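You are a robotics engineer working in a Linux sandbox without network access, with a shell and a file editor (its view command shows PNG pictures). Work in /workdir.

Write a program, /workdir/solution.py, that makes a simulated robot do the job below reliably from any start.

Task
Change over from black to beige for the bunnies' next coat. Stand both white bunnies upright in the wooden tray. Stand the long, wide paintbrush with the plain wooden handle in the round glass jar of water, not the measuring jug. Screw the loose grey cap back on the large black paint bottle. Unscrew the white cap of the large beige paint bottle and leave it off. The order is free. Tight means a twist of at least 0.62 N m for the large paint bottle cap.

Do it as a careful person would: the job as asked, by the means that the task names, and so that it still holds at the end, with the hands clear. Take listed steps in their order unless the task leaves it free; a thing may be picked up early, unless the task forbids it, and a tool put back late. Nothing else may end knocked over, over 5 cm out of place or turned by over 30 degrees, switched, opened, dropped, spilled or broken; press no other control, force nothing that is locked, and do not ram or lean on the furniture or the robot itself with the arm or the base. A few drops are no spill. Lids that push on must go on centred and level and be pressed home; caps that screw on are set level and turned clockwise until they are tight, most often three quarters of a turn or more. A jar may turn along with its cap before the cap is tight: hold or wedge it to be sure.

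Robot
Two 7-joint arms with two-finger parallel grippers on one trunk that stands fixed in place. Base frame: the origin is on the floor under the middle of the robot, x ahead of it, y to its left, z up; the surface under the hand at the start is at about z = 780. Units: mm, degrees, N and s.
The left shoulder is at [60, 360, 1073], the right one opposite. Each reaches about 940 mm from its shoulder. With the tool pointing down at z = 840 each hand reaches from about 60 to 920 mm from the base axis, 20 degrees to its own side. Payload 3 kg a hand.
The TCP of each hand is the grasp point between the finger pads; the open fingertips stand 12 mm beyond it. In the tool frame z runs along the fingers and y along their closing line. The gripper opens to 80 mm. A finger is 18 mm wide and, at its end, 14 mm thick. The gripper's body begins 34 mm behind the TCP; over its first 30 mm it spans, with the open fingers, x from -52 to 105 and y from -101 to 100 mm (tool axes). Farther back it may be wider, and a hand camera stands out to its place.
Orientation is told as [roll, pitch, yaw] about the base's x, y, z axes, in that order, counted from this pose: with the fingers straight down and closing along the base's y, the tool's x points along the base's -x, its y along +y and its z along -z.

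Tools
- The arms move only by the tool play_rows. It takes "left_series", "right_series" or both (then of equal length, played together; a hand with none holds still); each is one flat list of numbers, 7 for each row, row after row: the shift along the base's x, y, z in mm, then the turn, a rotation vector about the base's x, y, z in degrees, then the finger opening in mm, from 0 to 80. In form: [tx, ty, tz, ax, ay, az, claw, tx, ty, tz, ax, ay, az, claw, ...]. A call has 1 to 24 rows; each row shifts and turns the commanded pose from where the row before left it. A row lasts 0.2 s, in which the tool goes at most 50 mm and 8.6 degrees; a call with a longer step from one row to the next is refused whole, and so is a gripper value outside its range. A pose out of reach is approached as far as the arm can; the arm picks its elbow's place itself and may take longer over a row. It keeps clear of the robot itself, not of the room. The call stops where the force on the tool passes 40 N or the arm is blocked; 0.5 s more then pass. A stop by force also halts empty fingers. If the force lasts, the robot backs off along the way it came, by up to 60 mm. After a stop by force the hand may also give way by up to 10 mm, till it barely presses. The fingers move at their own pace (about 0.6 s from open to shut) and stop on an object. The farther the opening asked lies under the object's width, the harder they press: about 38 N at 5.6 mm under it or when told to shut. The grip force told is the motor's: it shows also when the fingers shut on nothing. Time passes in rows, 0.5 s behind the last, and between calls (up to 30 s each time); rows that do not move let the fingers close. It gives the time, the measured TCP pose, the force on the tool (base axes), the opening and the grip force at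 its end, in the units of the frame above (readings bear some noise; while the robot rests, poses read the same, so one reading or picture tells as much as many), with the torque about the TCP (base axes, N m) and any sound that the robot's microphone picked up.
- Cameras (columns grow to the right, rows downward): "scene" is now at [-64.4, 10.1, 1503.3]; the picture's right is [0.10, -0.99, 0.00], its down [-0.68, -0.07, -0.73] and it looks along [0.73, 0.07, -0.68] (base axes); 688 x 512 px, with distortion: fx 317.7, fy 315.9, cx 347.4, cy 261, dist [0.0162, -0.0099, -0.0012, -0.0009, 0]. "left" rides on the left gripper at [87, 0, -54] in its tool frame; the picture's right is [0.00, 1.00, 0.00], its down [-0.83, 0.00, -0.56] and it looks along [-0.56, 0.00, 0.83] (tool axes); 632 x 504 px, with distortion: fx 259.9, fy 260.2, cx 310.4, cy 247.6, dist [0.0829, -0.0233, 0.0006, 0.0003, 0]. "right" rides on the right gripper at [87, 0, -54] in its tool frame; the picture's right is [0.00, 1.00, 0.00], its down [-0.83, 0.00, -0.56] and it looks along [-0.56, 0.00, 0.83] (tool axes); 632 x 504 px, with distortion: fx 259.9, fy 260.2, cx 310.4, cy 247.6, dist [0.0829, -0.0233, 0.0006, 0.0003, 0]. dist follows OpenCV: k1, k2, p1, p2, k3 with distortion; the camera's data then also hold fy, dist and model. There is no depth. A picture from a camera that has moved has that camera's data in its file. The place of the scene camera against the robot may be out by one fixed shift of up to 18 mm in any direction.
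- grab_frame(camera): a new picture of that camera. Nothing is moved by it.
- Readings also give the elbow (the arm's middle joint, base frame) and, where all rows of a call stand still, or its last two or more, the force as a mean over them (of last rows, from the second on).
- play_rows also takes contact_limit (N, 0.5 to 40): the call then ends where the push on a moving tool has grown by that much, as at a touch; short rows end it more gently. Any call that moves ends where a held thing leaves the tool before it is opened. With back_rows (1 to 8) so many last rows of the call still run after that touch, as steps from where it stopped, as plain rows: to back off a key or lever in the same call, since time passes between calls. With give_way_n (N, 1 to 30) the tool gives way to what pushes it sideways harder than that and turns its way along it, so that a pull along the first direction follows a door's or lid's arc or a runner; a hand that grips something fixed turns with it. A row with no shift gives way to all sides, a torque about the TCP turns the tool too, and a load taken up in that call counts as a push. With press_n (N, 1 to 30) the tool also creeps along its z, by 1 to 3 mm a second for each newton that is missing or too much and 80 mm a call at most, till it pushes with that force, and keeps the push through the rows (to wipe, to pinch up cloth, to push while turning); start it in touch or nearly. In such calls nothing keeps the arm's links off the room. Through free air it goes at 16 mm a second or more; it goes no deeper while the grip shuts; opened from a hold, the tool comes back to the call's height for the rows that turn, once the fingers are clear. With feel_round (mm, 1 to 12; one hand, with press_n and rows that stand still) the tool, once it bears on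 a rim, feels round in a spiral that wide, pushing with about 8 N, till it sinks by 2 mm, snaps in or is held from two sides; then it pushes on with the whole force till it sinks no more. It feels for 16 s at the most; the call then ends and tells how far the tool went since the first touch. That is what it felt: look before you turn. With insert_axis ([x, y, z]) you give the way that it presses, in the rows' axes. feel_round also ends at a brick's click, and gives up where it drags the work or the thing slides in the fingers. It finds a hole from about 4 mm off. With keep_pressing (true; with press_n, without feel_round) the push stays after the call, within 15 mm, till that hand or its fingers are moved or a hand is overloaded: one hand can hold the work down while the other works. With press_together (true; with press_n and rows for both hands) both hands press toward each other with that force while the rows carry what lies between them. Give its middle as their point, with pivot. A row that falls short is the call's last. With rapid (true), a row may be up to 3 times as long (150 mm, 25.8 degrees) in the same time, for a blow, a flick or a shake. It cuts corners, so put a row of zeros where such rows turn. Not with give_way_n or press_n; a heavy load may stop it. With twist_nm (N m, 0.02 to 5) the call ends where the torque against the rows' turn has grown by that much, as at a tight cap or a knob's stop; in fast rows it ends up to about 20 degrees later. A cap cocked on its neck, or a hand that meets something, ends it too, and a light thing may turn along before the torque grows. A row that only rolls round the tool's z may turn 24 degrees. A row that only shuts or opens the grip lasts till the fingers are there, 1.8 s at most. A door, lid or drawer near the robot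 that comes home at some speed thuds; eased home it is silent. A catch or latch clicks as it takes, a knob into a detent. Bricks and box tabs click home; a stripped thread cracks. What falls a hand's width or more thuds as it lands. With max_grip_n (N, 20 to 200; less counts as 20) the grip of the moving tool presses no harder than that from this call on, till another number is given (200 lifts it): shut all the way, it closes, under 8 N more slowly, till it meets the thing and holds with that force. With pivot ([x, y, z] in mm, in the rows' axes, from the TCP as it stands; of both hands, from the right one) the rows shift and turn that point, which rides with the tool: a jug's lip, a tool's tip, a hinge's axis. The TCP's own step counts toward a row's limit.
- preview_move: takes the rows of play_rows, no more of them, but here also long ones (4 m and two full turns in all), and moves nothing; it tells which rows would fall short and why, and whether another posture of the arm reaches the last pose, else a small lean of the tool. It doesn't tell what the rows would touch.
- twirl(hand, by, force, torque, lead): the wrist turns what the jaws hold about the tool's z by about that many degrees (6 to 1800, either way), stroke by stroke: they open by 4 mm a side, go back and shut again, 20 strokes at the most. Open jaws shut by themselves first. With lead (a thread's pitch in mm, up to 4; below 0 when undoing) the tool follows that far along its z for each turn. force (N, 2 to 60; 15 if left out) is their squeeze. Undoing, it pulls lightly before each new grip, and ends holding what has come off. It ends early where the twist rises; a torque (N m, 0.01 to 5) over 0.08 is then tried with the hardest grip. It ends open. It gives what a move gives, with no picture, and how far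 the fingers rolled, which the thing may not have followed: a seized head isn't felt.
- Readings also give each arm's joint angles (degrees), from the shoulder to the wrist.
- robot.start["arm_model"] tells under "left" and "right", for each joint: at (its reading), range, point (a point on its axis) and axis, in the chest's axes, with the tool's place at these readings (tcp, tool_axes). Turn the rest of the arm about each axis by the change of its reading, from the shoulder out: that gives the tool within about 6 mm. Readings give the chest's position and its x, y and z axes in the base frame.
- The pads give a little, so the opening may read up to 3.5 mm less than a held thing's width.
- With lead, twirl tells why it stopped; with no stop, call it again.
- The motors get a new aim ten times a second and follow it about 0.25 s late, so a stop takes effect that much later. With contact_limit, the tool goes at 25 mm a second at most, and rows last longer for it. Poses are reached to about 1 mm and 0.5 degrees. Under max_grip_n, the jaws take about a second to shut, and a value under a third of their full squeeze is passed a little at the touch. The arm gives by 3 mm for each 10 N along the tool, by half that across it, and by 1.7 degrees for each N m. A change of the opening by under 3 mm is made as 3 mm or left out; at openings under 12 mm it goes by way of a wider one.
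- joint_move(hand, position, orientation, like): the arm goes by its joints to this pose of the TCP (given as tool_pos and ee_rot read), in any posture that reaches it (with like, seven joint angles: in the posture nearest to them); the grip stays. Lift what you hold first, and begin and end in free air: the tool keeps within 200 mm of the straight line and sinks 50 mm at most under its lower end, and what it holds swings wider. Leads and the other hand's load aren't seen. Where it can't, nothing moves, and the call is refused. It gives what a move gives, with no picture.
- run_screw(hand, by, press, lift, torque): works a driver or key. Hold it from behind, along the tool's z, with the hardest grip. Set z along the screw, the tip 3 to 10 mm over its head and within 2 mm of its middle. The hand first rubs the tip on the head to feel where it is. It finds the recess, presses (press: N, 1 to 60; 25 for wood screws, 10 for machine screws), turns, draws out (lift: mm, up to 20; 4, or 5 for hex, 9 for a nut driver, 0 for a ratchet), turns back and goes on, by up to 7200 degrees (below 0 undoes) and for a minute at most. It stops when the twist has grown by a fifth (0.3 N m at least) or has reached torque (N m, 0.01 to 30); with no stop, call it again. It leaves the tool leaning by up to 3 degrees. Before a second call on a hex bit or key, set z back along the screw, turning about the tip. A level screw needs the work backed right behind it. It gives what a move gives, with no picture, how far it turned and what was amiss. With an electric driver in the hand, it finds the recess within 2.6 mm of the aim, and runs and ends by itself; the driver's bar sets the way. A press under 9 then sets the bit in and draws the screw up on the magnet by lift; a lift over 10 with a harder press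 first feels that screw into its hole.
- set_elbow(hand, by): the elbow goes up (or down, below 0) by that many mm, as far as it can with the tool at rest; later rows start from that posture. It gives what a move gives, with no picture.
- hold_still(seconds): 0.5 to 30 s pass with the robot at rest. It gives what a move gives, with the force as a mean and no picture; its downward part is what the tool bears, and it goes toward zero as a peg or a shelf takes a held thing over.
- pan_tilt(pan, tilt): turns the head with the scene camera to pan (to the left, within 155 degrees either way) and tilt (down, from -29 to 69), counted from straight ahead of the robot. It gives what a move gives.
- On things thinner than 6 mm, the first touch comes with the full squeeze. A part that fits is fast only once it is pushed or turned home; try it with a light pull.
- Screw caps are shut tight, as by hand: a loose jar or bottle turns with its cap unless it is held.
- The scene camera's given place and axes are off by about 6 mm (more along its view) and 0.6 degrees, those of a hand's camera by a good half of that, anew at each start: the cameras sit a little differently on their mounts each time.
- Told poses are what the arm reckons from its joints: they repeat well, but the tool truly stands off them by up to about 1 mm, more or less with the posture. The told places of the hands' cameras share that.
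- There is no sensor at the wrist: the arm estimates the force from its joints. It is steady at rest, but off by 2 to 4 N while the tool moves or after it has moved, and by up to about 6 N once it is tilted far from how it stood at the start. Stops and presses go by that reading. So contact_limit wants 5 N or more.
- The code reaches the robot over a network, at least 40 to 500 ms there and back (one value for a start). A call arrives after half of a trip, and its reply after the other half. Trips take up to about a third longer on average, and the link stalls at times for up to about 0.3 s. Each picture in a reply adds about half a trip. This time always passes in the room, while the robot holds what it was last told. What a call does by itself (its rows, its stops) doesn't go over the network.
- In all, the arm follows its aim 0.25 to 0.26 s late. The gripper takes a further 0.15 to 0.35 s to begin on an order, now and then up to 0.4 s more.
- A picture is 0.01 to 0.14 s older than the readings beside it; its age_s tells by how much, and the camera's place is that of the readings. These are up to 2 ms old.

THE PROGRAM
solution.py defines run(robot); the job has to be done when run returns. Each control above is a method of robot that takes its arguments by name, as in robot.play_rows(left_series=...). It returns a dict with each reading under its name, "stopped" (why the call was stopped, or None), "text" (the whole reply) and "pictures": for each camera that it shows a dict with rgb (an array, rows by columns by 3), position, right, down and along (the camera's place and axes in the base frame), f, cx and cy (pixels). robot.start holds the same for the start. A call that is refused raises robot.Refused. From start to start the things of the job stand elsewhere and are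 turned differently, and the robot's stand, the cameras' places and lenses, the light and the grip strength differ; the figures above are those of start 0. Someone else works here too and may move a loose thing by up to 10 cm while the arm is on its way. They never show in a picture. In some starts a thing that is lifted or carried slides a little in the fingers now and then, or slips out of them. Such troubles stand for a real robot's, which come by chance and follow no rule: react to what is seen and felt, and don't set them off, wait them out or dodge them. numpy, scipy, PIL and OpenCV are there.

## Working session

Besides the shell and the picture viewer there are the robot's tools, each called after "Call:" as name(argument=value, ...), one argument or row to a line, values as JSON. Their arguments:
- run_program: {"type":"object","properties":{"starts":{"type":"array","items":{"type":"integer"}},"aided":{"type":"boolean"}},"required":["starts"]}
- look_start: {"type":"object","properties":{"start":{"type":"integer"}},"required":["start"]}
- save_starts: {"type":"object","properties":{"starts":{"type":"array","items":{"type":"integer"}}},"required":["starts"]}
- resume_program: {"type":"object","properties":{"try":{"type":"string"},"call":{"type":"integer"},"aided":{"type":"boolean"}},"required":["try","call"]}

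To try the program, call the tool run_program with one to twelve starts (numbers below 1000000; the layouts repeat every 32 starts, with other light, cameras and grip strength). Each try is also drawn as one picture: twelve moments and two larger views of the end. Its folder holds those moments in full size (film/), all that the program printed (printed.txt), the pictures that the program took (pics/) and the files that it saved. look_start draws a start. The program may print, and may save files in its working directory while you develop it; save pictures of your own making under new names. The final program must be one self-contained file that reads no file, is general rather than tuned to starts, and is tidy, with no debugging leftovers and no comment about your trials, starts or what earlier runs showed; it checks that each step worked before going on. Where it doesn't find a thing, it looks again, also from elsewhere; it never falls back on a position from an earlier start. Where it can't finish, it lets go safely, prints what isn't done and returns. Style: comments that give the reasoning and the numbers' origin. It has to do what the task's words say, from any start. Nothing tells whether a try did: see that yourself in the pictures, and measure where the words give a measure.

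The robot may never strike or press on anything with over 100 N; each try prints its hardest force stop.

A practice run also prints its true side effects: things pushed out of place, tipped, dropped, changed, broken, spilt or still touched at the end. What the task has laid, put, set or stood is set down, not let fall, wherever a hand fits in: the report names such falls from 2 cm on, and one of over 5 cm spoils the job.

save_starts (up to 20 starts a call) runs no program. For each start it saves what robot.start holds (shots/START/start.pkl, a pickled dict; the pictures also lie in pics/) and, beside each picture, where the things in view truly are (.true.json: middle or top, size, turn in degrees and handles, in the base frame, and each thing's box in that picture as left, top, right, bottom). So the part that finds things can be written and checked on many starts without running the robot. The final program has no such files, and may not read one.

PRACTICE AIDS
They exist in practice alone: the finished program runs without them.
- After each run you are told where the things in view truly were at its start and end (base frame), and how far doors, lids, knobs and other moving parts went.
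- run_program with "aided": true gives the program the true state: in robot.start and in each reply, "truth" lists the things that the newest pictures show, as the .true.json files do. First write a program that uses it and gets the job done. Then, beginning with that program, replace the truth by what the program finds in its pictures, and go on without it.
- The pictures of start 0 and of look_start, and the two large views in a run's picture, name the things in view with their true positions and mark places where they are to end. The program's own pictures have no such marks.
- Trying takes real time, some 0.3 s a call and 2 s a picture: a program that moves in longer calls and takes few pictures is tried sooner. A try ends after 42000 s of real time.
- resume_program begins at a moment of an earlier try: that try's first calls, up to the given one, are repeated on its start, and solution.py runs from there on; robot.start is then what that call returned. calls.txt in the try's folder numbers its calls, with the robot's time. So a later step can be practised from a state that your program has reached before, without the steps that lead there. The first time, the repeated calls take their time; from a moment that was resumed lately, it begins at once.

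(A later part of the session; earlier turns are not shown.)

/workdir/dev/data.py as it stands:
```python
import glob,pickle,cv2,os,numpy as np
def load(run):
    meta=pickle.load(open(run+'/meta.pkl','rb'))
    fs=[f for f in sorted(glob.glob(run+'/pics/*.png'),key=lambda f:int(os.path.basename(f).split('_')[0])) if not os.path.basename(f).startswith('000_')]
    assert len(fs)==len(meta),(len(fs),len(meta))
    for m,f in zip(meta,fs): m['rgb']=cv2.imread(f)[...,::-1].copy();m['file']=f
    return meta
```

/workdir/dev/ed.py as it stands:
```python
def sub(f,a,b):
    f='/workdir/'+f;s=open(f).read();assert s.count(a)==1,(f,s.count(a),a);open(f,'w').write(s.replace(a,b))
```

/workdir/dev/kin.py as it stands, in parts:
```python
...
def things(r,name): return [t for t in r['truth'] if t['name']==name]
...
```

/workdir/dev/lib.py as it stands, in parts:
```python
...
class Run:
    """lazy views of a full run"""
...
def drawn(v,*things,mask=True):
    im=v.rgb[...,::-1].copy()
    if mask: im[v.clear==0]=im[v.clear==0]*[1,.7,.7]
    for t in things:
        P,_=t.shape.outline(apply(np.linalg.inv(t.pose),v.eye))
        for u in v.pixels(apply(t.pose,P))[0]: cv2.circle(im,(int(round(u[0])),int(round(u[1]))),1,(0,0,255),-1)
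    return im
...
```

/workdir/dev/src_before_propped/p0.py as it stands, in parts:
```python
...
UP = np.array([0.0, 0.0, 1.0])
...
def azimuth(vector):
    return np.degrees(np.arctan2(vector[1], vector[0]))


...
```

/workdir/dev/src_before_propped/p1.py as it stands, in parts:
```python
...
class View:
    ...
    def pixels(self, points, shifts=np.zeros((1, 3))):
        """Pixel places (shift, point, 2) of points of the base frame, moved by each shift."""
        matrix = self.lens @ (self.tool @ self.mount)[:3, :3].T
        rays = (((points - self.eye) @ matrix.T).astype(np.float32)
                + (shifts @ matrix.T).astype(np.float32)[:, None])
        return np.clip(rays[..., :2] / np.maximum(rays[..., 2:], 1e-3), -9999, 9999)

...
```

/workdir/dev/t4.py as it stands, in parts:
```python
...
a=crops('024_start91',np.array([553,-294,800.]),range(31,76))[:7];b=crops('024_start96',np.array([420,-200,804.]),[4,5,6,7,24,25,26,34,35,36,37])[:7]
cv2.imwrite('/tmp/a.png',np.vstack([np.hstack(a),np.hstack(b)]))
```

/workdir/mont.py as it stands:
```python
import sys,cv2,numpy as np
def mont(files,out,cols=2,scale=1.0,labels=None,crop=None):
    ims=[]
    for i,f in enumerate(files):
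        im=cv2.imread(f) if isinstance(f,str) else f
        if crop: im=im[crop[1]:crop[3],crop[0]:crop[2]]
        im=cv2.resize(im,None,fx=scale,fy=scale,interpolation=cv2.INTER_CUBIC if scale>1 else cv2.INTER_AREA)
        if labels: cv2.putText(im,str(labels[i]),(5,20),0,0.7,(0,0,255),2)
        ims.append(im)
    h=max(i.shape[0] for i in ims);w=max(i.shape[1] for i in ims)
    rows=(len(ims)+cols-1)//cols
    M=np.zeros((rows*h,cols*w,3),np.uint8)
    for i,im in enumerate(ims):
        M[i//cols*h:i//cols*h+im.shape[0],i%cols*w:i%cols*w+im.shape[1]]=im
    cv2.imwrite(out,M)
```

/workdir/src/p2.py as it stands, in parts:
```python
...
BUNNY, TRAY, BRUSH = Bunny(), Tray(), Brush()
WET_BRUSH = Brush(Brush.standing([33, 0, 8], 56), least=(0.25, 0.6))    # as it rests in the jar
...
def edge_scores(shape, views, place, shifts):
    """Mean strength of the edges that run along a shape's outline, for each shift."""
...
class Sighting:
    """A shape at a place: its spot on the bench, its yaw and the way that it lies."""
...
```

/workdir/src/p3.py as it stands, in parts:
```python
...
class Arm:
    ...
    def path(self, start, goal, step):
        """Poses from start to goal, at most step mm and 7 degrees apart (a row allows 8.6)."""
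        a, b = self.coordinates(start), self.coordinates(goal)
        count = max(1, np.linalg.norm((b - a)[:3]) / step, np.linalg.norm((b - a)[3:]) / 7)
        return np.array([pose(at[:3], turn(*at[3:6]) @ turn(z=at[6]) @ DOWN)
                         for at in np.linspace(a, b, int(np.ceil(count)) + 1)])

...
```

```bash
cd /workdir && sed -n 301,560p src/p5.py; cat dev/tail.py; cat dev/brief.sh dev/sum.sh mk.sh; cat dev/inject_prop.py
```

```text
            arm.feel(raised(arm.pose, 1100 - arm.pose[2, 3]), 20)
            arm.swing(raised(arm.parking, 40), arm.postures(arm.parking[None])[0][0])
        arm.grip(OPEN)

    def clear_hands(self):
        """The holder leaves last: the other hand is above it."""
        for arm in sorted(self.arms, key=lambda one: one is self.holder):
            self.retire(arm)

    # --------------------------------------------------------------- steps
    # Each looks first, does nothing if it is done already, and returns whether it was.

    def in_tray(self, name):
        """Whether a bunny stands in the tray, and was set there rather than fell there."""
        bunny = self.things[name]
        inside = np.abs(apply(np.linalg.inv(self.things["tray"].pose), bunny.spot))
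        return (not bunny.rest and (inside[:2] < [120, 45]).all()
                and any(bunny.gap(left) < 30 for left in self.set_down))

    def stand_bunnies(self):
        for name in ("tray", *BUNNIES):
            self.inspect(name)

        def hardship(name):
            """The freer or nearer one goes first and is then out of the other's way."""
            bunny = self.things[name]
            merit = choices(self.arms, bunny, bunny_grasps(bunny), self.room(name))[0].merit
            return bunny.gap(self.things["tray"]) / 30 + 20 * (bunny.rest > 0) - merit

        todo = [name for name in BUNNIES if not self.in_tray(name)]
        for name in sorted(todo, key=hardship):
            twin = BUNNIES[name == BUNNIES[0]]

            def places():
                return tray_places(self.things["tray"], [self.things[twin]])

            def plan():
                tool = self.place_for(arm, places())
                return arm, raised(tool, 50), tool

            arm = self.fetch(name, bunny_grasps, lambda: [] if self.things[name].rest else places(), self.arms)
            _, tool = self.approach("tray", plan)
            arm.move(raised(tool, 26), 5, contact_limit=8)
            self.lower(arm, tool, 12)       # the rim is 16 mm above the floor
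            self.let_go(arm, name)
            self.set_down.append(self.things[name])
            self.retire(arm)
        return not todo

    def take_hold(self, name, cap=None):
        """Hold a bottle from the side; returns the other arm and the holder's azimuth."""
        def plan():
            holder, turner, way = best_hold(self.arms, self.things[name], cap, self.room(name))
            return holder, holding_pose(self.things[name], way) @ BACK, (turner, way)

        holder, (turner, way) = self.approach(name, plan)
        holder.move(holding_pose(self.things[name], way), 5, contact_limit=8)
        if abs(holder.grip(0) - 48) > 5:
            raise Trouble(f"the {name} is not in the fingers as it should be")
        self.holder, views = holder, []
        for end in (-STROKE / 2, STROKE / 2):       # the fingers may have shifted it a little
            self.travel(turner, upright_tool(self.things[name].spot, 1000, way + end))
            views.append(turner.snap())
        self.things[name] = polish(self.things[name], views)
        return turner, way

    def regrip(self, arm, bottle, way, sense):
        """Take a cap on its bottle anew for a stroke in that sense; returns the idle torque.

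        The torque reading includes the joint's friction, so it is taken after a short
        run in the sense of the stroke. The fingers stay within 40 degrees of square
        to the holding hand; at about 50 they would meet it.
        """
        arm.grip(64)
        arm.move(upright_tool(bottle.spot, CAP_GRIP, way - sense * (STROKE / 2 + 3)))
        arm.twist(6 * sense, 2)
        idle = arm.read("torque")[2]
        if abs(arm.grip(0) - 51) > 4:
            raise Trouble("the cap is not in the fingers as it should be")
        return idle

    def screw_tight(self, arm, bottle, way):
        """Turn the cap until it resists, then from a fresh grip in small steps until it is tight."""
        idles, resists = [], False
        for _ in range(16):
            idles.append(self.regrip(arm, bottle, way, -1))
            if not resists:
                # Sinking by 2 mm presses the cap onto its thread with some 6 N.
                turned, resists = arm.twist(-STROKE, 24, sink=2, twist_nm=0.6)
                self.screwed -= turned
                continue
            # The hands give by 4 degrees for each N m, and at some angles the bottle
            # slips in its holder for up to 15 degrees.
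            for step in range(16):
                self.screwed -= arm.twist(-1.5, 1, sink=0 if step else 4)[0]
                if arm.read("torque")[2] - np.median(idles) > TIGHT:
                    if self.screwed > 250:      # the thread takes nearly a full turn
                        return
                    self.unscrew(arm, bottle, way, self.screwed + STROKE)   # cocked: let it drop level
                    self.screwed = 0
                    break
            resists = False
        raise Trouble("the grey cap did not get tight")

    def unscrew(self, arm, bottle, way, degrees):
        """Turn a cap back by at least so much, slowly in the stroke that loosens it."""
        for stroke in range(int(np.ceil(degrees / STROKE))):
            self.regrip(arm, bottle, way, 1)
            arm.twist(STROKE, 9 if stroke else 24)

    def cap_at_hand(self):
        """The loose grey cap; if the holding arm would cover it, it is first moved across."""
        bottle, cap = self.things["black bottle"], self.upright_cap("grey cap")
        _, turner, _ = best_hold(self.arms, bottle, cap, self.room("black bottle"))
        if turner.side * (cap.spot[1] - bottle.spot[1]) > -20:
            return cap
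        across = Sighting(cap.shape, bottle.spot + [-150, 150 * turner.side, 0])
        places = spare_places(across, self.bench, self.room("grey cap"), self.arms)
        self.put_aside(self.fetch("grey cap", cap_grasps, lambda: places, self.arms), "grey cap", across)
        return self.inspect("grey cap")

    def close_black(self):
        bottle = self.inspect("black bottle")
        capped = bottle.shape is BLACK_CAPPED
        if capped and self.tight:
            return True
        turner, way = self.take_hold("black bottle", None if capped else self.cap_at_hand())
        bottle = self.things["black bottle"]
        if capped:
            turner.move(upright_tool(bottle.spot, CAP_GRIP, way + STROKE / 2), 5, contact_limit=8)
        else:
            self.screwed, self.tight = 0, False
            above = [(pose(bottle.spot + 220 * UP, turn(z=yaw)), 0) for yaw in range(0, 360, 30)]
            self.fetch("grey cap", cap_grasps, lambda: above, [turner])
            # A cap rests on the start of the thread 130 mm up, or 13 mm higher on the lip.
            held = np.linalg.inv(turner.load.pose)
            tool = pose(bottle.spot + 130 * UP, turn(z=way - azimuth(held[:3, 1]) + 90)) @ held
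            self.travel(turner, raised(tool, 32))
            self.lower(turner, tool, 22)
            if turner.pose[2, 3] > tool[2, 3] + 5:      # it has only 1.5 mm of play
                turner.play([[0] * 6] * 5, press_n=10, feel_round=5)
            if turner.pose[2, 3] > tool[2, 3] + 8:
                raise Trouble("the grey cap did not go onto the neck")
        self.things["black bottle"] = Sighting(BLACK_CAPPED, bottle.spot)
        self.screw_tight(turner, bottle, way)
        self.tight = True
        self.clear_hands()
        return False

    def open_beige(self):
        if self.inspect("beige bottle").shape is BEIGE_OPEN:
            if self.cap_fell is not None:
                self.upright_cap("white cap")
            self.cap_fell = None
            return True
        turner, way = self.take_hold("beige bottle")
        bottle = self.things["beige bottle"]
        turner.move(upright_tool(bottle.spot, CAP_GRIP, way - STROKE / 2), 5, contact_limit=8)
        # The thread is a turn and a quarter long; from then on a light pull tells if it is off.
        for degrees in (500, 140, 140, 280):
            self.unscrew(turner, bottle, way, degrees)
            on = turner.pose
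            if not turner.feel(raised(on, 14), 2, contact_limit=10):
                break
        else:
            raise Trouble("the white cap did not come off")
        cap = Sighting(WHITE_CAPS[0], bottle.spot + (turner.pose[2, 3] - on[2, 3] + 130) * UP)
        turner.load = Load(cap.shape, cap.pose, turner.pose, 51, 72)
        turner.load.origin = raised(on, 2)
        self.things["beige bottle"] = Sighting(BEIGE_OPEN, bottle.spot)
        try:
            turner.move(raised(on, 45), 6)
            self.put_aside(turner, "white cap", cap)
        except Trouble:
            self.cap_fell = np.r_[turner.pose[:2, 3], TABLE]
            self.things["white cap"] = Sighting(cap.shape, self.cap_fell)
            raise
        self.clear_hands()
        return False

    def brush_stands(self):
        """Whether the brush is seen to stand in the jar."""
        wet = self.things["wet brush"]
        arm = min(self.arms, key=lambda one: np.linalg.norm(one.shoulder - wet.spot))
        views = self.close_views(wet, arm)
        jars = [jar for jar in self.find("jar", views, wet.spot) if jar.sure]
        guess = Sighting(WET_BRUSH, jars[0].spot if jars else wet.spot)
        self.things["wet brush"] = polish(best_near(guess, views, 6, 3, Brush.yaws, [0]), views)
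        return self.things["wet brush"].sure

    def stand_brush(self):
        if "wet brush" in self.things and self.brush_stands():
            return True
        self.things.pop("wet brush", None)
        self.inspect("jar")
        self.inspect("brush")
        arm = self.fetch("brush", brush_grasps, lambda: jar_places(self.things["jar"]), self.arms)

        def plan():
            """The hand hides the jar once the brush is steep, so it looks first with the brush level."""
            tool = self.place_for(arm, jar_places(self.things["jar"]))
            level = turn(z=azimuth((tool @ arm.load.pose)[:3, 0])) @ arm.load.pose[:3, :3].T
            return arm, pose(self.things["jar"].spot + 195 * UP, level), tool

        _, tool = self.approach("jar", plan)
        along = (tool @ arm.load.pose)[:3, 0]
        # The tip goes in down the jar's middle and then along the brush to the wall.
        middle = pose(-26 * along / np.linalg.norm(along[:2])) @ tool
        self.travel(arm, raised(middle, 65))
        arm.move(middle, 5, contact_limit=6)
        arm.feel(tool, 2, contact_limit=6)
        if np.linalg.norm((arm.pose - tool)[:3, 3]) > 20:
            raise Trouble("the brush did not go into the jar")
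        arm.grip(arm.load.opening)
        self.things["wet brush"] = Sighting(WET_BRUSH, self.things["jar"].spot, azimuth(along))
        arm.move(arm.pose @ BACK, 12)
        self.retire(arm)
        return False


def run(robot):
    job = Job(robot)
    # Low things first; the brush comes last because it then stands in the arms' way.
    steps = {"standing the bunnies in the tray": job.stand_bunnies,
             "screwing the grey cap onto the black bottle": job.close_black,
             "taking the white cap off the beige bottle": job.open_beige,
             "standing the brush in the jar": job.stand_brush}
    queue, undone, tries, lost = list(steps), [], dict.fromkeys(steps, 0), True
    while queue:
        title = queue.pop(0)
        try:
            if lost:
                job.survey()
            lost = False
            if steps[title]():
                continue
            queue.append(title)     # it counts as done only once a fresh look has shown that
        except (Trouble, robot.Refused) as trouble:
            print(f"While {title}: {trouble}.")
            queue.insert(0, title)
            lost = True
        tries[title] += 1
        if tries[title] == TRIES:
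            queue.remove(title)
            undone.append(title)
    with suppress(Trouble, robot.Refused):
        job.clear_hands()
    print("Not done: " + "; ".join(undone) + "." if undone else "All done.")


# ---- dev logging
import pickle, time, traceback
_MAXT,_MAXS=9,2500
_L=open('log.txt','w');_meta=[];_T={};_now=[0];_seen=set()
def _log(*a): print('%6.1f'%_now[0],*a,file=_L,flush=True)
def _f(a,n=1): return ' '.join(('%.'+str(n)+'f')%v for v in np.ravel(a))
_NAMES={id(v):k for k,v in list(globals().items()) if isinstance(v,Shape)}
_NAMES.update({id(c):n for n,l in(('GREY_CAP',GREY_CAPS),('WHITE_CAP',WHITE_CAPS)) for c in l})
_NAMES.update({id(c):'BRUSH' for c in PROPPED_BRUSHES});_NAMES[id(PROPPED_BUNNY)]='BUNNY'
_TN={'BUNNY':'bunny figurine','TRAY':'wooden tray','BRUSH':'wide flat paintbrush','JAR':'rinse jar','GREY_CAP':'large paint bottle cap','WHITE_CAP':'large paint bottle cap','WET_BRUSH':'rinse jar'}
def _s(x):
    n=_NAMES[id(x.shape)];out='%s(%s y%.0f r%d c%.2f e%.2f)'%(n,_f(x.spot,0),x.yaw,x.rest,x.colour,x.edges)
    c=apply(x.pose,[0,0,29.5 if n=='BUNNY' else 0]);ts=_T.get(_TN.get(n,'large paint bottle'),[])
    if ts:
        t=min(ts,key=lambda t:np.linalg.norm((c-t['centre'])[:2]));out+=' err %s'%_f((c-t['centre'])[:2])
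    return out
def _truth(r):
    new={}
    for t in r.get('truth') or []:
        if 'centre' in t and t['name'] in (*_TN.values(),'large paint bottle'): new.setdefault(t['name'],[]).append(t)
    for n,ts in new.items():
        for t in ts:
            k=(n,*np.round(np.array(t['centre'])/4),round(t['tilt']/6))
            if not any(o['name']==n and np.linalg.norm(np.subtract(o['centre'],t['centre']))<2.5 and abs(o['tilt']-t['tilt'])<4 and abs((o['yaw']-t['yaw']+180)%360-180)<6 for o in _T.get(n,[])):
                _log('      TRUE',n,_f(t['centre'],0),'yaw',t['yaw'],'tilt',t['tilt'])
        _T[n]=ts+[o for o in _T.get(n,[]) if all(np.linalg.norm(np.subtract(o['centre'],t['centre']))>8 for t in ts)][:4]
def _wrap(cls,name,after):
    old=getattr(cls,name) if cls else globals()[name]
    def new(*a,**k):
        r=old(*a,**k);after(r,*a,**k);return r
    setattr(cls,name,new) if cls else globals().__setitem__(name,new)
_play=Arm.play
def _p(self,rows,**k):
    if _now[0]>_MAXS: raise _Cap()
    try: return _play(self,rows,**k)
    finally:
        r=self.readings;_now[0]=r['time'];_truth(r);t=r['text']
        if self.load:
            L=self.load;n=_NAMES[id(L.shape)];P=self.pose@L.pose;c=apply(P,[0,0,{'BUNNY':29.5,'BRUSH':5}.get(n,12)]);ts=[x for x in r.get('truth') or [] if x['name']==_TN[n] and 'centre' in x]
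            if ts:
                x=min(ts,key=lambda x:np.linalg.norm(c-x['centre']));d=np.r_[(x['centre']-c)@self.pose[:3,:3],x['tilt']-np.degrees(np.arccos(min(1,P[2,2])))]
                if np.abs(d-getattr(L,'dev',0)).max()>4 and np.abs(d[:3]).max()<70: L.dev=d;_log('  SLID',n,_f(d,0),'opening',self.read('opening'),'of',L.width)
        if r['stopped'] or 'leant' in t or 'hardest' in t: _log('   stop',self.name,_f(self.coordinates(self.pose)),'|',' '.join(t.split('head pan')[1].split('\n')[1:])[:260])
Arm.play=_p
def _snap(self):
    r=self.robot.grab_frame(camera=self.name);p=r['pictures'][self.name];_truth(r)
    v=View(p,self.pose,float(self.read('opening')),self.mount,self.load.hulls if self.load else ())
    q={k:x for k,x in p.items() if k!='rgb'};q.update(truth=r.get('truth'),cam=self.name,tag=traceback.extract_stack()[-2].name,tool=v.tool,opening=v.opening,load=v.load,time=_now[0]);_meta.append(q);pickle.dump(_meta,open('meta.pkl','wb'));v.n=len(_meta)-1
    return v
Arm.snap=_snap
_wrap(Job,'find',lambda r,s,n,v,*a,**k:_log('  find',n,'v%d+%d'%(v[0].n,len(v)),*[_s(x) for x in r[:2]]))
_wrap(Job,'inspect',lambda r,s,n,*a:_log('inspect',n,_s(r)))
_wrap(Job,'still_there',lambda r,s,n,a:_log('still',n,r))
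_wrap(Job,'brush_stands',lambda r,s:_log('wet',r,_s(s.things['wet brush'])))
_wrap(Job,'take_hold',lambda r,s,n,*a:_log('held',_s(s.things[n]),r[1],'q',_f(s.holder.read('joint angles'),0),'ik',_f(s.holder.postures(s.holder.pose[None])[0],0)))
_wrap(Job,'lower',lambda r,s,a,t,w:_log('lowered',_f((a.pose-t)[:3,3])))
_wrap(Job,'travel_alone',lambda r,s,a,g:_log('  at',a.name,_f(a.coordinates(g),0),'q',_f(a.read('joint angles'),0)))
_wrap(Arm,'grip',lambda r,s,o:o==0 and _log('  grip',s.name,r,'F',s.read('grip_force'),'T',s.read('torque')[2]))
_wrap(Arm,'twist',lambda r,s,d,n,**k:_log('  twist',d,'%.1f'%r[0],'T',s.read('torque')[2],'other',s.readings[('left' if s.side<0 else 'right')+'_torque'][2],'F',_f(s.read('ft_force')),'z',s.pose[2,3]))
_wrap(None,'best_transfer',lambda r,*a:_log('grasp %.0f'%r[0],r[1] and (r[1].name,_f(r[2].pose[:3,3],0),'cost %.0f'%r[2].cost)))
_print=print
class _Cap(BaseException): pass
_nt=[0]
def _init(self,*a):
    Exception.__init__(self,*a);_log('TROUBLE',*a);_nt[0]+=1
    if _nt[0]>=_MAXT: raise _Cap()
Trouble.__init__=_init
_run=run
def run(robot):
    _truth(robot.start);t0=time.process_time()
    try: _run(robot)
    except _Cap: print('DEV CAP')
    finally: print('time %.0f cpu %.0f pictures %d'%(_now[0],time.process_time()-t0,len(_meta)))
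#!/bin/sh
# brief.sh run from to
awk -v a=$2 -v b=$3 '$1>=a && $1<=b' runs/$1/log.txt | grep -v "  at .* \(970\|1060\) \|  find\|inspect tray\|twist" | sed -e 's/ q .*//' -e 's/; the commanded.*//' -e 's/figurine //' -e 's/wide flat paint//' -e 's/the force on the tool changed.*/contact/' -e 's/  */ /g' | cut -c1-170
#!/bin/sh
# short summary of runs
for d in "$@"; do echo "== $d $(tail -2 $d/printed.txt | tr '\n' ' ')"; grep -E "SLID|TROUBLE|still .* False|wet |held|lowered|grasp -([2-9][0-9]|inf)|sank|leant|hardest" $d/log.txt | sed -e 's/ q .*//' -e 's/; the commanded.*//' | cut -c1-200; grep "twist -1.5" $d/log.txt | awk '{printf "%s ", $6} END {print ""}'; done
#!/bin/sh
cd /workdir; if [ "$1" = final ]; then cat src/p[0-9].py > solution.py; else cat src/p[0-9].py dev/tail.py > solution.py; fi; python -m py_compile solution.py && wc -l solution.py

_MAXT,_MAXS=10,2500
_real=_run
class _P:
    def __init__(s,r,st): s.r,s.start=r,st
    def __getattr__(s,k): return getattr(s.r,k)
def _run(robot):
    rng=np.random.default_rng(int(abs(sum(robot.start['left_tool_pos'])*10+robot.start['pictures']['left']['f']*100)))
    job=Job(robot);job.survey()
    try:
        tray=job.inspect('tray')
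        for name,x in zip(BUNNIES,(-70,70)):
            job.inspect(name)
            at=apply(tray.pose,[x,0,0]);n=tray.pose[:3,1]*np.sign(tray.pose[0,1]);at=at+n*(70+rng.uniform(-20,14))+rng.uniform(28,40)*UP
            tilt=turn(*rng.uniform(20,40)*heading(rng.uniform(0,360)))
            places=[(pose(at+8*UP,turn(z=y)@tilt),rng.uniform(0,8)) for y in range(0,360,30)]
            arm=job.fetch(name,bunny_grasps,lambda:places,job.arms)
            job.travel(arm,job.place_for(arm,places));job.let_go(arm,name);job.retire(arm)
        jar=job.inspect('jar');b=job.inspect('brush');mode=rng.integers(5)
        spot,r,h=[(jar.spot,38,97),(job.things['grey cap'].spot,24,25),(b.spot+[100,25,0],30,39),(jar.spot,38,97),(jar.spot,38,97)][mode]
        places=[];d=rng.uniform(150,235);up=rng.choice([1,-1]);s=np.degrees(np.arcsin(h/d))
        for w in (range(150,211,10) if mode==2 else range(0,360,15)):
            foot=spot+(r+d*np.cos(np.radians(s)))*heading(w)
            if foot[0]<job.bench.front+40: continue
            P=pose(foot+5*UP,turn(z=w)@turn(y=s))@pose([-130,0,0],turn(z=0 if up>0 else 180))
            if mode==3: P=pose(spot+100*UP,turn(z=w))@pose([-20,0,0])
            if job.room('brush','jar','grey cap').gaps(P[None],BRUSH.line+8*UP)[0] or mode==2: places.append((P,0))
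        print('brush mode',mode,'slope %.0f'%(s*up))
        arm=job.fetch('brush',brush_grasps,lambda:places,job.arms);t=job.place_for(arm,places)
        job.travel(arm,raised(t,25));arm.feel(t,2,contact_limit=6);job.let_go(arm,'brush');job.things.pop('brush')
    except Trouble as e: print('inject:',e)
    job.clear_hands();_log('INJECTED')
    Job.close_black=Job.open_beige=lambda s:True
    _real(_P(robot,{**robot.start,**robot.hold_still(seconds=0.5)}))
```

```bash
cd /workdir && cat dev/ed.py dev/lib.py && python - <<'E'
import sys; sys.path.insert(0,'dev')
from ed import sub
sub('src/p5.py','Brush.yaws, [0]), views)','Brush.yaws, WET_BRUSH.sought), views)')
sub('src/p5.py','self.things["jar"].spot, azimuth(along))','self.things["jar"].spot, azimuth(along), rest=1)')
sub('dev/tail.py'," or 'hardest' in t","")
E
ls runs | tail -12; for s in 180 181 182 183 184 185 186 187; do echo "== $s"; cat runs/038_start$s/printed.txt; grep -n INJECTED runs/038_start$s/log.txt; done
```

```text
def sub(f,a,b):
    f='/workdir/'+f;s=open(f).read();assert s.count(a)==1,(f,s.count(a),a);open(f,'w').write(s.replace(a,b))
import sys,glob,pickle,os,time
sys.path[:0]=['/workdir/dev','/workdir']
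from data import load
from mont import mont
for _f in sorted(glob.glob('/workdir/src/p[0-9].py')): exec(compile(open(_f).read(),_f,'exec'))
GREY_CAP,WHITE_CAP=GREY_CAPS[0],WHITE_CAPS[0]
ranked_grasps=choices
def best_grasp(*a): return best_transfer(*a)[:3]
np.set_printoptions(precision=2,suppress=True,linewidth=170)
def views(run,cal=True):
    m=load(run);V=[]
    for p in m:
        v=View(p,p['tool'],p['opening']);v.tag=p['tag'];v.cam=p['cam'];v.truth=p['truth'];v.p=p;V.append(v)
    for h in('left','right'):
        f=run+f'/mount_{h}.npy'
        if not os.path.exists(f) or cal=='new': np.save(f,calibrate_mount([v for v in V if v.cam==h][:3]))
        for v in V:
            if v.cam==h and cal: v.mount=np.load(f)
    return V
def truth(V):
    T={}
    for v in V:
        for t in v.truth:
            if 'centre' in t: T[(t['name'],tuple(t['centre']))]=t
    g=lambda n:[t for (k,c),t in T.items() if k==n]
    o={'bunnies':g('bunny figurine'),'jar':g('rinse jar')[0],'brush':g('wide flat paintbrush')[0],'tray':g('wooden tray')[0]}
    caps=sorted(g('large paint bottle cap'),key=lambda t:t['centre'][2]);o['cap']=caps[0]
    b=sorted(g('large paint bottle'),key=lambda t:np.hypot(*np.subtract(t['centre'],caps[-1]['centre'])[:2]));o['beige'],o['black']=b[0],b[-1]
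    return o
RUNS=sorted(glob.glob('/workdir/runs/010_*'))
def warp(v,o,a,b,w,h,img=None):
    i,j=np.meshgrid(np.arange(w),np.arange(h));P=np.array(o)+i[...,None]*np.array(a)+j[...,None]*np.array(b)
    uv=v.pixels(P.reshape(-1,3))[0].reshape(h,w,2)
    return cv2.remap(v.rgb if img is None else img,uv,None,cv2.INTER_CUBIC)
class Run:
    """lazy views of a full run"""
    def __init__(s,run):
        s.run=run=run if run.startswith('/') else '/workdir/runs/'+run;s.meta=pickle.load(open(run+'/meta.pkl','rb'))
        s.files=[f for f in sorted(glob.glob(run+'/pics/*.png'),key=lambda f:int(os.path.basename(f).split('_')[0])) if not os.path.basename(f).startswith('000_')]
        s.mount={}
        for h in('left','right'):
            f=run+f'/mount_{h}.npy'
            if not os.path.exists(f): np.save(f,calibrate_mount([s[i] for i in [i for i,m in enumerate(s.meta) if m['cam']==h][:4]]))
            s.mount[h]=np.load(f)
    def __getitem__(s,i):
        if isinstance(i,slice): return [s[k] for k in range(*i.indices(len(s.meta)))]
        p=dict(s.meta[i]);p['rgb']=cv2.imread(s.files[i])[...,::-1].copy()
        v=View(p,p['tool'],p['opening'],s.mount.get(p['cam'],MOUNT),p['load']);v.truth=p['truth'];v.n=i;v.time=p['time'];return v
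    def tagged(s,tag): return [i for i,m in enumerate(s.meta) if m['tag']==tag]
def drawn(v,*things,mask=True):
    im=v.rgb[...,::-1].copy()
    if mask: im[v.clear==0]=im[v.clear==0]*[1,.7,.7]
    for t in things:
        P,_=t.shape.outline(apply(np.linalg.inv(t.pose),v.eye))
        for u in v.pixels(apply(t.pose,P))[0]: cv2.circle(im,(int(round(u[0])),int(round(u[1]))),1,(0,0,255),-1)
    return im
def S(x): return '(%.1f %.1f y%.0f r%d c%.2f e%.2f)'%(*x.spot[:2],x.yaw,x.rest,x.colour,x.edges)
036_start179
036_start261
036_start293
037_start171
038_start180
038_start181
038_start182
038_start183
038_start184
038_start185
038_start186
038_start187
== 180
brush mode 0 slope 32
While standing the brush in the jar: the brush was not found.
While standing the brush in the jar: the brush was not found.
While standing the brush in the jar: the brush was not found.
While standing the brush in the jar: the brush was not found.
While standing the brush in the jar: the brush was not found.
Not done: standing the brush in the jar.
time 1677 cpu 652 pictures 189
86: 276.7 INJECTED
== 181
brush mode 1 slope 7
While standing the bunnies in the tray: the load slid half out of the left hand.
While standing the bunnies in the tray: the first bunny is not in the fingers as it should be.
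While standing the bunnies in the tray: the second bunny is not in the fingers as it should be.
While standing the brush in the jar: the brush is not in the fingers as it should be.
While standing the brush in the jar: the brush was not found.
While standing the brush in the jar: the brush was not found.
While standing the brush in the jar: the brush was not found.
DEV CAP
time 2501 cpu 1245 pictures 238
88: 374.5 INJECTED
== 182
brush mode 4 slope 27
While standing the brush in the jar: the brush was not found.
While standing the brush in the jar: the brush was not found.
While standing the brush in the jar: the brush was not found.
While standing the brush in the jar: the brush was not found.
While standing the brush in the jar: the brush was not found.
Not done: standing the brush in the jar.
time 2198 cpu 1188 pictures 217
85: 274.6 INJECTED
== 183
brush mode 1 slope 8
While standing the bunnies in the tray: the load slid half out of the left hand.
While standing the bunnies in the tray: the load slipped out of the left hand.
While standing the bunnies in the tray: the load slipped out of the left hand.
While standing the bunnies in the tray: the load slid half out of the left hand.
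While standing the bunnies in the tray: the load slipped out of the left hand.
While standing the bunnies in the tray: the second bunny was not found.
While standing the brush in the jar: the brush was not found.
While standing the brush in the jar: the brush was not found.
While standing the brush in the jar: the brush was not found.
DEV CAP
time 2306 cpu 1179 pictures 245
87: 278.5 INJECTED
== 184
brush mode 0 slope 38
While standing the bunnies in the tray: the load slid half out of the left hand.
While standing the bunnies in the tray: the load slid half out of the left hand.
While standing the bunnies in the tray: the load slipped out of the left hand.
While standing the brush in the jar: the brush was not found.
While standing the brush in the jar: the brush was not found.
While standing the brush in the jar: the brush was not found.
While standing the brush in the jar: the brush was not found.
DEV CAP
time 2516 cpu 604 pictures 241
86: 298.1 INJECTED
== 185
brush mode 4 slope -37
While standing the bunnies in the tray: there is no room to grasp the second bunny.
While standing the bunnies in the tray: there is no room to grasp the second bunny.
While standing the bunnies in the tray: there is no room to grasp the first bunny.
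While standing the bunnies in the tray: there is no room to grasp the second bunny.
While standing the bunnies in the tray: there is no room to grasp the second bunny.
While standing the bunnies in the tray: there is no room to grasp the first bunny.
While standing the brush in the jar: the brush was not found.
While standing the brush in the jar: the brush was not found.
While standing the brush in the jar: the brush was not found.
DEV CAP
time 1881 cpu 636 pictures 250
92: 303.3 INJECTED
== 186
brush mode 0 slope 37
While standing the bunnies in the tray: the load slipped out of the left hand.
While standing the bunnies in the tray: the second bunny is not in the fingers as it should be.
While standing the bunnies in the tray: the second bunny was not found.
While standing the brush in the jar: the brush was not found.
While standing the brush in the jar: the brush was not found.
While standing the brush in the jar: the brush was not found.
While standing the brush in the jar: the brush was not found.
While standing the brush in the jar: the brush was not found.
While standing the brush in the jar: the brush was not found.
DEV CAP
time 2515 cpu 1314 pictures 256
84: 261.5 INJECTED
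== 187
inject: the load slid half out of the left hand
While standing the brush in the jar: the brush was not found.
While standing the brush in the jar: the brush was not found.
While standing the brush in the jar: the brush was not found.
While standing the brush in the jar: the brush was not found.
While standing the brush in the jar: the brush was not found.
Not done: standing the brush in the jar.
time 1254 cpu 438 pictures 163
46: 125.7 INJECTED
```

```bash
cd /workdir && sed -i 's/| grep -v "  at/| grep -v "stops so far" | grep -v "  at/' dev/brief.sh && sh dev/brief.sh 038_start183 278 1500 | grep -v "TRUE \(large\|rinse\|brush\)" | head -150
```

```text
 278.5 INJECTED
 363.4 inspect first bunny BUNNY(291 222 780 y162 r1 c0.55 e0.66) err 1.5 -0.3
 423.4 inspect second bunny BUNNY(461 233 780 y326 r2 c0.54 e0.61) err 1.7 0.4
 423.4 grasp -inf None
 423.4 grasp -49 ('left', '2 3 20', 'cost 0')
 451.7 at left 469 244 852 -9 4 0 64
 451.7 still second bunny True
 457.9 TRUE bunny 457 224 792 yaw -12.0 tilt 104
 457.9 grip left 48.7 F 40.8 T -0.03
 460.0 TRUE bunny 457 224 817 yaw -12.0 tilt 104
 460.0 SLID BUNNY 5 -1 2 -1 opening 48.7 of 48.7
 462.0 TRUE bunny 457 224 860 yaw -12.0 tilt 104
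 469.8 TRUE bunny 433 59 860 yaw 142.0 tilt 104
 474.7 TRUE bunny 432 58 824 yaw 142.0 tilt 104
 474.7 at left 421 49 830 6 -8 0 -143
 479.7 TRUE bunny 432 58 792 yaw 141.0 tilt 104
 479.7 stop left 421.5 48.9 798.2 6.2 -8.0 0.0 -143.0 | stopped in row 22 (left hand): contact
 479.7 lowered 0.4 -0.4 0.2
 493.9 inspect second bunny BUNNY(430 53 780 y130 r2 c0.60 e0.63) err 1.1 -1.5
 493.9 grasp -inf None
 493.9 grasp -8 ('left', '2 3 20', 'cost 0')
 511.7 at left 445 72 846 -22 20 0 -133
 511.7 still second bunny True
 517.9 TRUE bunny 435 61 792 yaw 151.0 tilt 103
 517.9 grip left 49.4 F 40.5 T 0.02
 520.0 TRUE bunny 435 61 817 yaw 151.0 tilt 103
 520.0 SLID BUNNY 5 -2 -1 -2 opening 49.4 of 49.4
 522.7 TRUE bunny 439 56 818 yaw 106.0 tilt 103
 526.8 TRUE bunny 428 61 817 yaw -165.0 tilt 102
 528.1 TROUBLE the load slid half out of the left hand
 530.0 TRUE bunny 453 23 795 yaw 169.0 tilt 97
 530.0 stop left 429.4 49.8 866.1 -30.4 -1.5 0.0 -87.2 | stopped in row 4 (left hand): the held thing left the tool
 530.0 TROUBLE the load slipped out of the left hand
 540.8 TRUE bunny 451 23 792 yaw 172.0 tilt 103
 540.8 stop left 424.9 49.9 795.0 -22.7 18.7 0.0 -129.5 | stopped in row 23 (left hand): contact
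 542.7 TRUE bunny 457 15 792 yaw 162.0 tilt 103
 637.2 inspect first bunny BUNNY(292 222 780 y162 r1 c0.53 e0.68) err 1.8 -0.5
 650.0 inspect second bunny BUNNY(456 10 780 y151 r2 c0.57 e0.64) err 1.2 -1.0
 650.0 grasp -inf None
 650.0 grasp -10 ('left', '2 3 20', 'cost 0')
 667.5 at left 463 33 846 -28 11 0 -111
 667.5 still second bunny True
 673.8 TRUE bunny 458 18 793 yaw 173.0 tilt 102
 673.8 grip left 48.5 F 41.0 T 0.15
 675.8 TRUE bunny 457 19 818 yaw 173.0 tilt 102
 678.5 TRUE bunny 462 15 817 yaw 128.0 tilt 102
 682.7 TRUE bunny 452 18 817 yaw -142.0 tilt 102
 685.3 TRUE bunny 452 17 909 yaw -142.0 tilt 102
 689.6 TRUE bunny 391 48 925 yaw -90.0 tilt 20
 689.6 SLID BUNNY 2 -1 -1 5 opening 48.5 of 48.5
 693.8 TRUE bunny 393 48 848 yaw -90.0 tilt 19
 693.8 at left 398 48 837 -5 60 0 7
 699.3 TRUE bunny 393 48 814 yaw -90.0 tilt 19
 699.3 stop left 399.2 48.2 802.9 -5.2 59.9 0.0 6.5 | stopped in row 24 (left hand): contact
 699.3 lowered 1.1 -0.3 -1.8
 701.1 TRUE bunny 396 58 810 yaw -80.0 tilt 0
 719.1 inspect second bunny BUNNY(397 58 780 y286 r0 c0.45 e0.64) err 0.8 -0.3
 719.1 grasp -6 ('left', '-12 0 29', 'cost 0')
 731.7 at left 393 69 864 0 -0 0 -74
 731.7 still second bunny True
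 738.2 grip left 25.4 F 41.0 T 0.05
 740.3 TRUE bunny 396 57 835 yaw -82.0 tilt 1
 742.8 TRUE bunny 395 59 835 yaw -127.0 tilt 1
 746.5 TRUE bunny 396 57 835 yaw -37.0 tilt 2
 746.5 TROUBLE the load slipped out of the left hand
 748.1 TRUE bunny 365 3 794 yaw 17.0 tilt 103
 748.1 stop left 385.3 63.5 878.6 0.2 -0.2 0.0 -29.0 | stopped in row 4 (left hand): the held thing left the tool
 750.0 TRUE bunny 365 0 792 yaw 14.0 tilt 103
 848.3 inspect first bunny BUNNY(291 222 780 y162 r1 c0.52 e0.67) err 1.5 -0.5
 862.8 inspect second bunny BUNNY(365 4 780 y5 r2 c0.49 e0.59) err 1.1 -0.5
 862.8 grasp -inf None
 862.8 grasp -40 ('left', '2 3 20', 'cost 0')
 903.6 at left 364 17 852 -10 -2 0 -78
 903.6 still second bunny True
 910.2 TRUE bunny 372 10 794 yaw 31.0 tilt 99
 910.2 grip left 42.6 F 38.7 T 0.13
 910.2 TROUBLE the load slid half out of the left hand
 912.5 TRUE bunny 379 -9 796 yaw 29.0 tilt 104
 912.5 SLID BUNNY -4 8 31 -1 opening 12.6 of 12.6
 912.5 stop left 369.8 7.0 830.8 -9.8 -3.0 0.0 -77.3 | stopped in row 7 (left hand): the held thing left the tool
 913.8 TRUE bunny 375 -11 798 yaw 32.0 tilt 104
 913.8 stop left 369.3 6.3 835.0 -9.9 -2.9 0.0 -77.3 | stopped in row 3 (left hand): contact
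 916.5 TRUE bunny 371 -16 792 yaw -4.0 tilt 103
1012.5 inspect first bunny BUNNY(291 222 780 y162 r1 c0.48 e0.68) err 1.5 -0.5
1077.3 inspect second bunny BUNNY(371 -10 780 y349 r2 c0.38 e0.47) err -0.4 1.2
1077.3 grasp -inf None
1077.3 grasp -42 ('left', '2 3 20', 'cost 0')
1125.8 at left 375 21 846 -30 2 0 -94
1125.8 still second bunny True
1132.1 grip left 56.1 F 41.3 T -0.01
1134.1 TRUE bunny 373 -14 818 yaw -1.0 tilt 103
1136.3 TRUE bunny 371 -14 817 yaw -31.0 tilt 103
1139.4 TRUE bunny 375 -13 818 yaw 29.0 tilt 103
1139.4 TROUBLE the load slipped out of the left hand
1141.4 TRUE bunny 392 -28 792 yaw 34.0 tilt 103
1141.4 stop left 371.1 -6.2 900.3 -26.8 -12.8 0.0 -64.0 | stopped in row 4 (left hand): the held thing left the tool
1235.3 inspect first bunny BUNNY(292 222 780 y162 r1 c0.50 e0.67) err 1.8 -0.5
1388.8 TROUBLE the second bunny was not found
1499.3 inspect jar JAR(345 -420 780 y0 r0 c0.60 e1.20) err -0.2 0.0
```

```bash
cd /workdir && awk '$1>=1141 && $1<=1390' runs/038_start183/log.txt | grep "find .* bunny" | cut -c1-230; grep "TRUE large" runs/038_start183/log.txt | head -5; cat dev/mont.py
```

```text
1189.2   find first bunny v112+8 BUNNY(292 221 780 y162 r1 c0.55 e0.60) err 1.8 -1.0 BUNNY(852 900 780 y300 r0 c0.33 e0.42) err 564.0 682.5
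1189.2   find second bunny v112+8 BUNNY(852 900 780 y300 r0 c0.33 e0.42) err 564.0 682.5 BUNNY(750 894 780 y51 r2 c0.43 e0.31) err 466.2 673.4
1235.3   find first bunny v123+3 BUNNY(292 222 780 y162 r1 c0.50 e0.67) err 1.8 -0.5 BUNNY(421 287 780 y196 r3 c0.11 e0.16) err 136.9 69.9
1250.8   find second bunny v126+3 BUNNY(706 886 780 y259 r0 c0.32 e0.27) err 417.5 668.0 BUNNY(820 874 780 y122 r2 c0.31 e0.25) err 535.4 658.7
1250.8   find second bunny v126+3 BUNNY(752 875 780 y254 r185 c0.30 e0.31) err 465.9 657.0 BUNNY(795 873 780 y102 r25 c0.23 e0.36) err 504.4 656.1
1291.4   find second bunny v129+3 BUNNY(819 874 780 y119 r2 c0.34 e0.32) err 534.3 658.5 BUNNY(710 887 780 y270 r0 c0.32 e0.23) err 422.2 669.2
1291.4   find second bunny v129+3 BUNNY(691 869 780 y109 r17 c0.28 e0.34) err 401.1 652.3 BUNNY(698 905 780 y44 r174 c0.29 e0.31) err 411.0 689.6
1339.7   find second bunny v132+3 BUNNY(389 -24 780 y25 r2 c0.39 e0.36) err -0.8 -0.2
1339.7   find second bunny v132+3 BUNNY(388 -25 780 y36 r126 c0.36 e0.34) err -1.1 -0.9
1388.8   find second bunny v135+3 BUNNY(270 967 780 y294 r2 c0.19 e0.18) err -22.3 747.1 BUNNY(242 1002 780 y271 r3 c0.16 e0.13) err -45.8 788.3
1388.8   find second bunny v135+3 BUNNY(276 952 780 y225 r188 c0.15 e0.29) err -10.2 734.9 BUNNY(228 968 780 y289 r19 c0.08 e0.20) err -61.7 747.7
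   0.0       TRUE large paint bottle 577 -98 851 yaw -112.0 tilt 0
   0.0       TRUE large paint bottle 376 -72 851 yaw -49.0 tilt 0
   0.0       TRUE large paint bottle cap 376 -72 919 yaw -49.0 tilt 0
   0.0       TRUE large paint bottle cap 420 -200 792 yaw -90.0 tilt 0cat: dev/mont.py: No such file or directory
```

```bash
cd /workdir && cat mont.py; cd dev && cat > t.py <<'E'
from lib import *
R=Run('038_start183');V=R[132:135]
b=Sighting(BUNNY,[389,-24,780],25,2)
ims=[]
for v in V:
    im=drawn(v,b);u=v.pixels(b.spot[None]+15*UP)[0,0].astype(int)
    raw=v.rgb[...,::-1]
    c=lambda a:cv2.resize(cv2.getRectSubPix(np.ascontiguousarray(a),(200,200),tuple(map(float,u))),(480,480),interpolation=cv2.INTER_CUBIC)
    ims.append(np.vstack([c(raw),c(im)]))
    print(edge_scores(BUNNY,[v],b.pose,np.zeros((1,3))))
cv2.imwrite('/tmp/a.png',np.hstack(ims))
E
python t.py
```

```text
import sys,cv2,numpy as np
def mont(files,out,cols=2,scale=1.0,labels=None,crop=None):
    ims=[]
    for i,f in enumerate(files):
        im=cv2.imread(f) if isinstance(f,str) else f
        if crop: im=im[crop[1]:crop[3],crop[0]:crop[2]]
        im=cv2.resize(im,None,fx=scale,fy=scale,interpolation=cv2.INTER_CUBIC if scale>1 else cv2.INTER_AREA)
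        if labels: cv2.putText(im,str(labels[i]),(5,20),0,0.7,(0,0,255),2)
        ims.append(im)
    h=max(i.shape[0] for i in ims);w=max(i.shape[1] for i in ims)
    rows=(len(ims)+cols-1)//cols
    M=np.zeros((rows*h,cols*w,3),np.uint8)
    for i,im in enumerate(ims):
        M[i//cols*h:i//cols*h+im.shape[0],i%cols*w:i%cols*w+im.shape[1]]=im
    cv2.imwrite(out,M)
[0.6]
[0.1]
[0.35]
```

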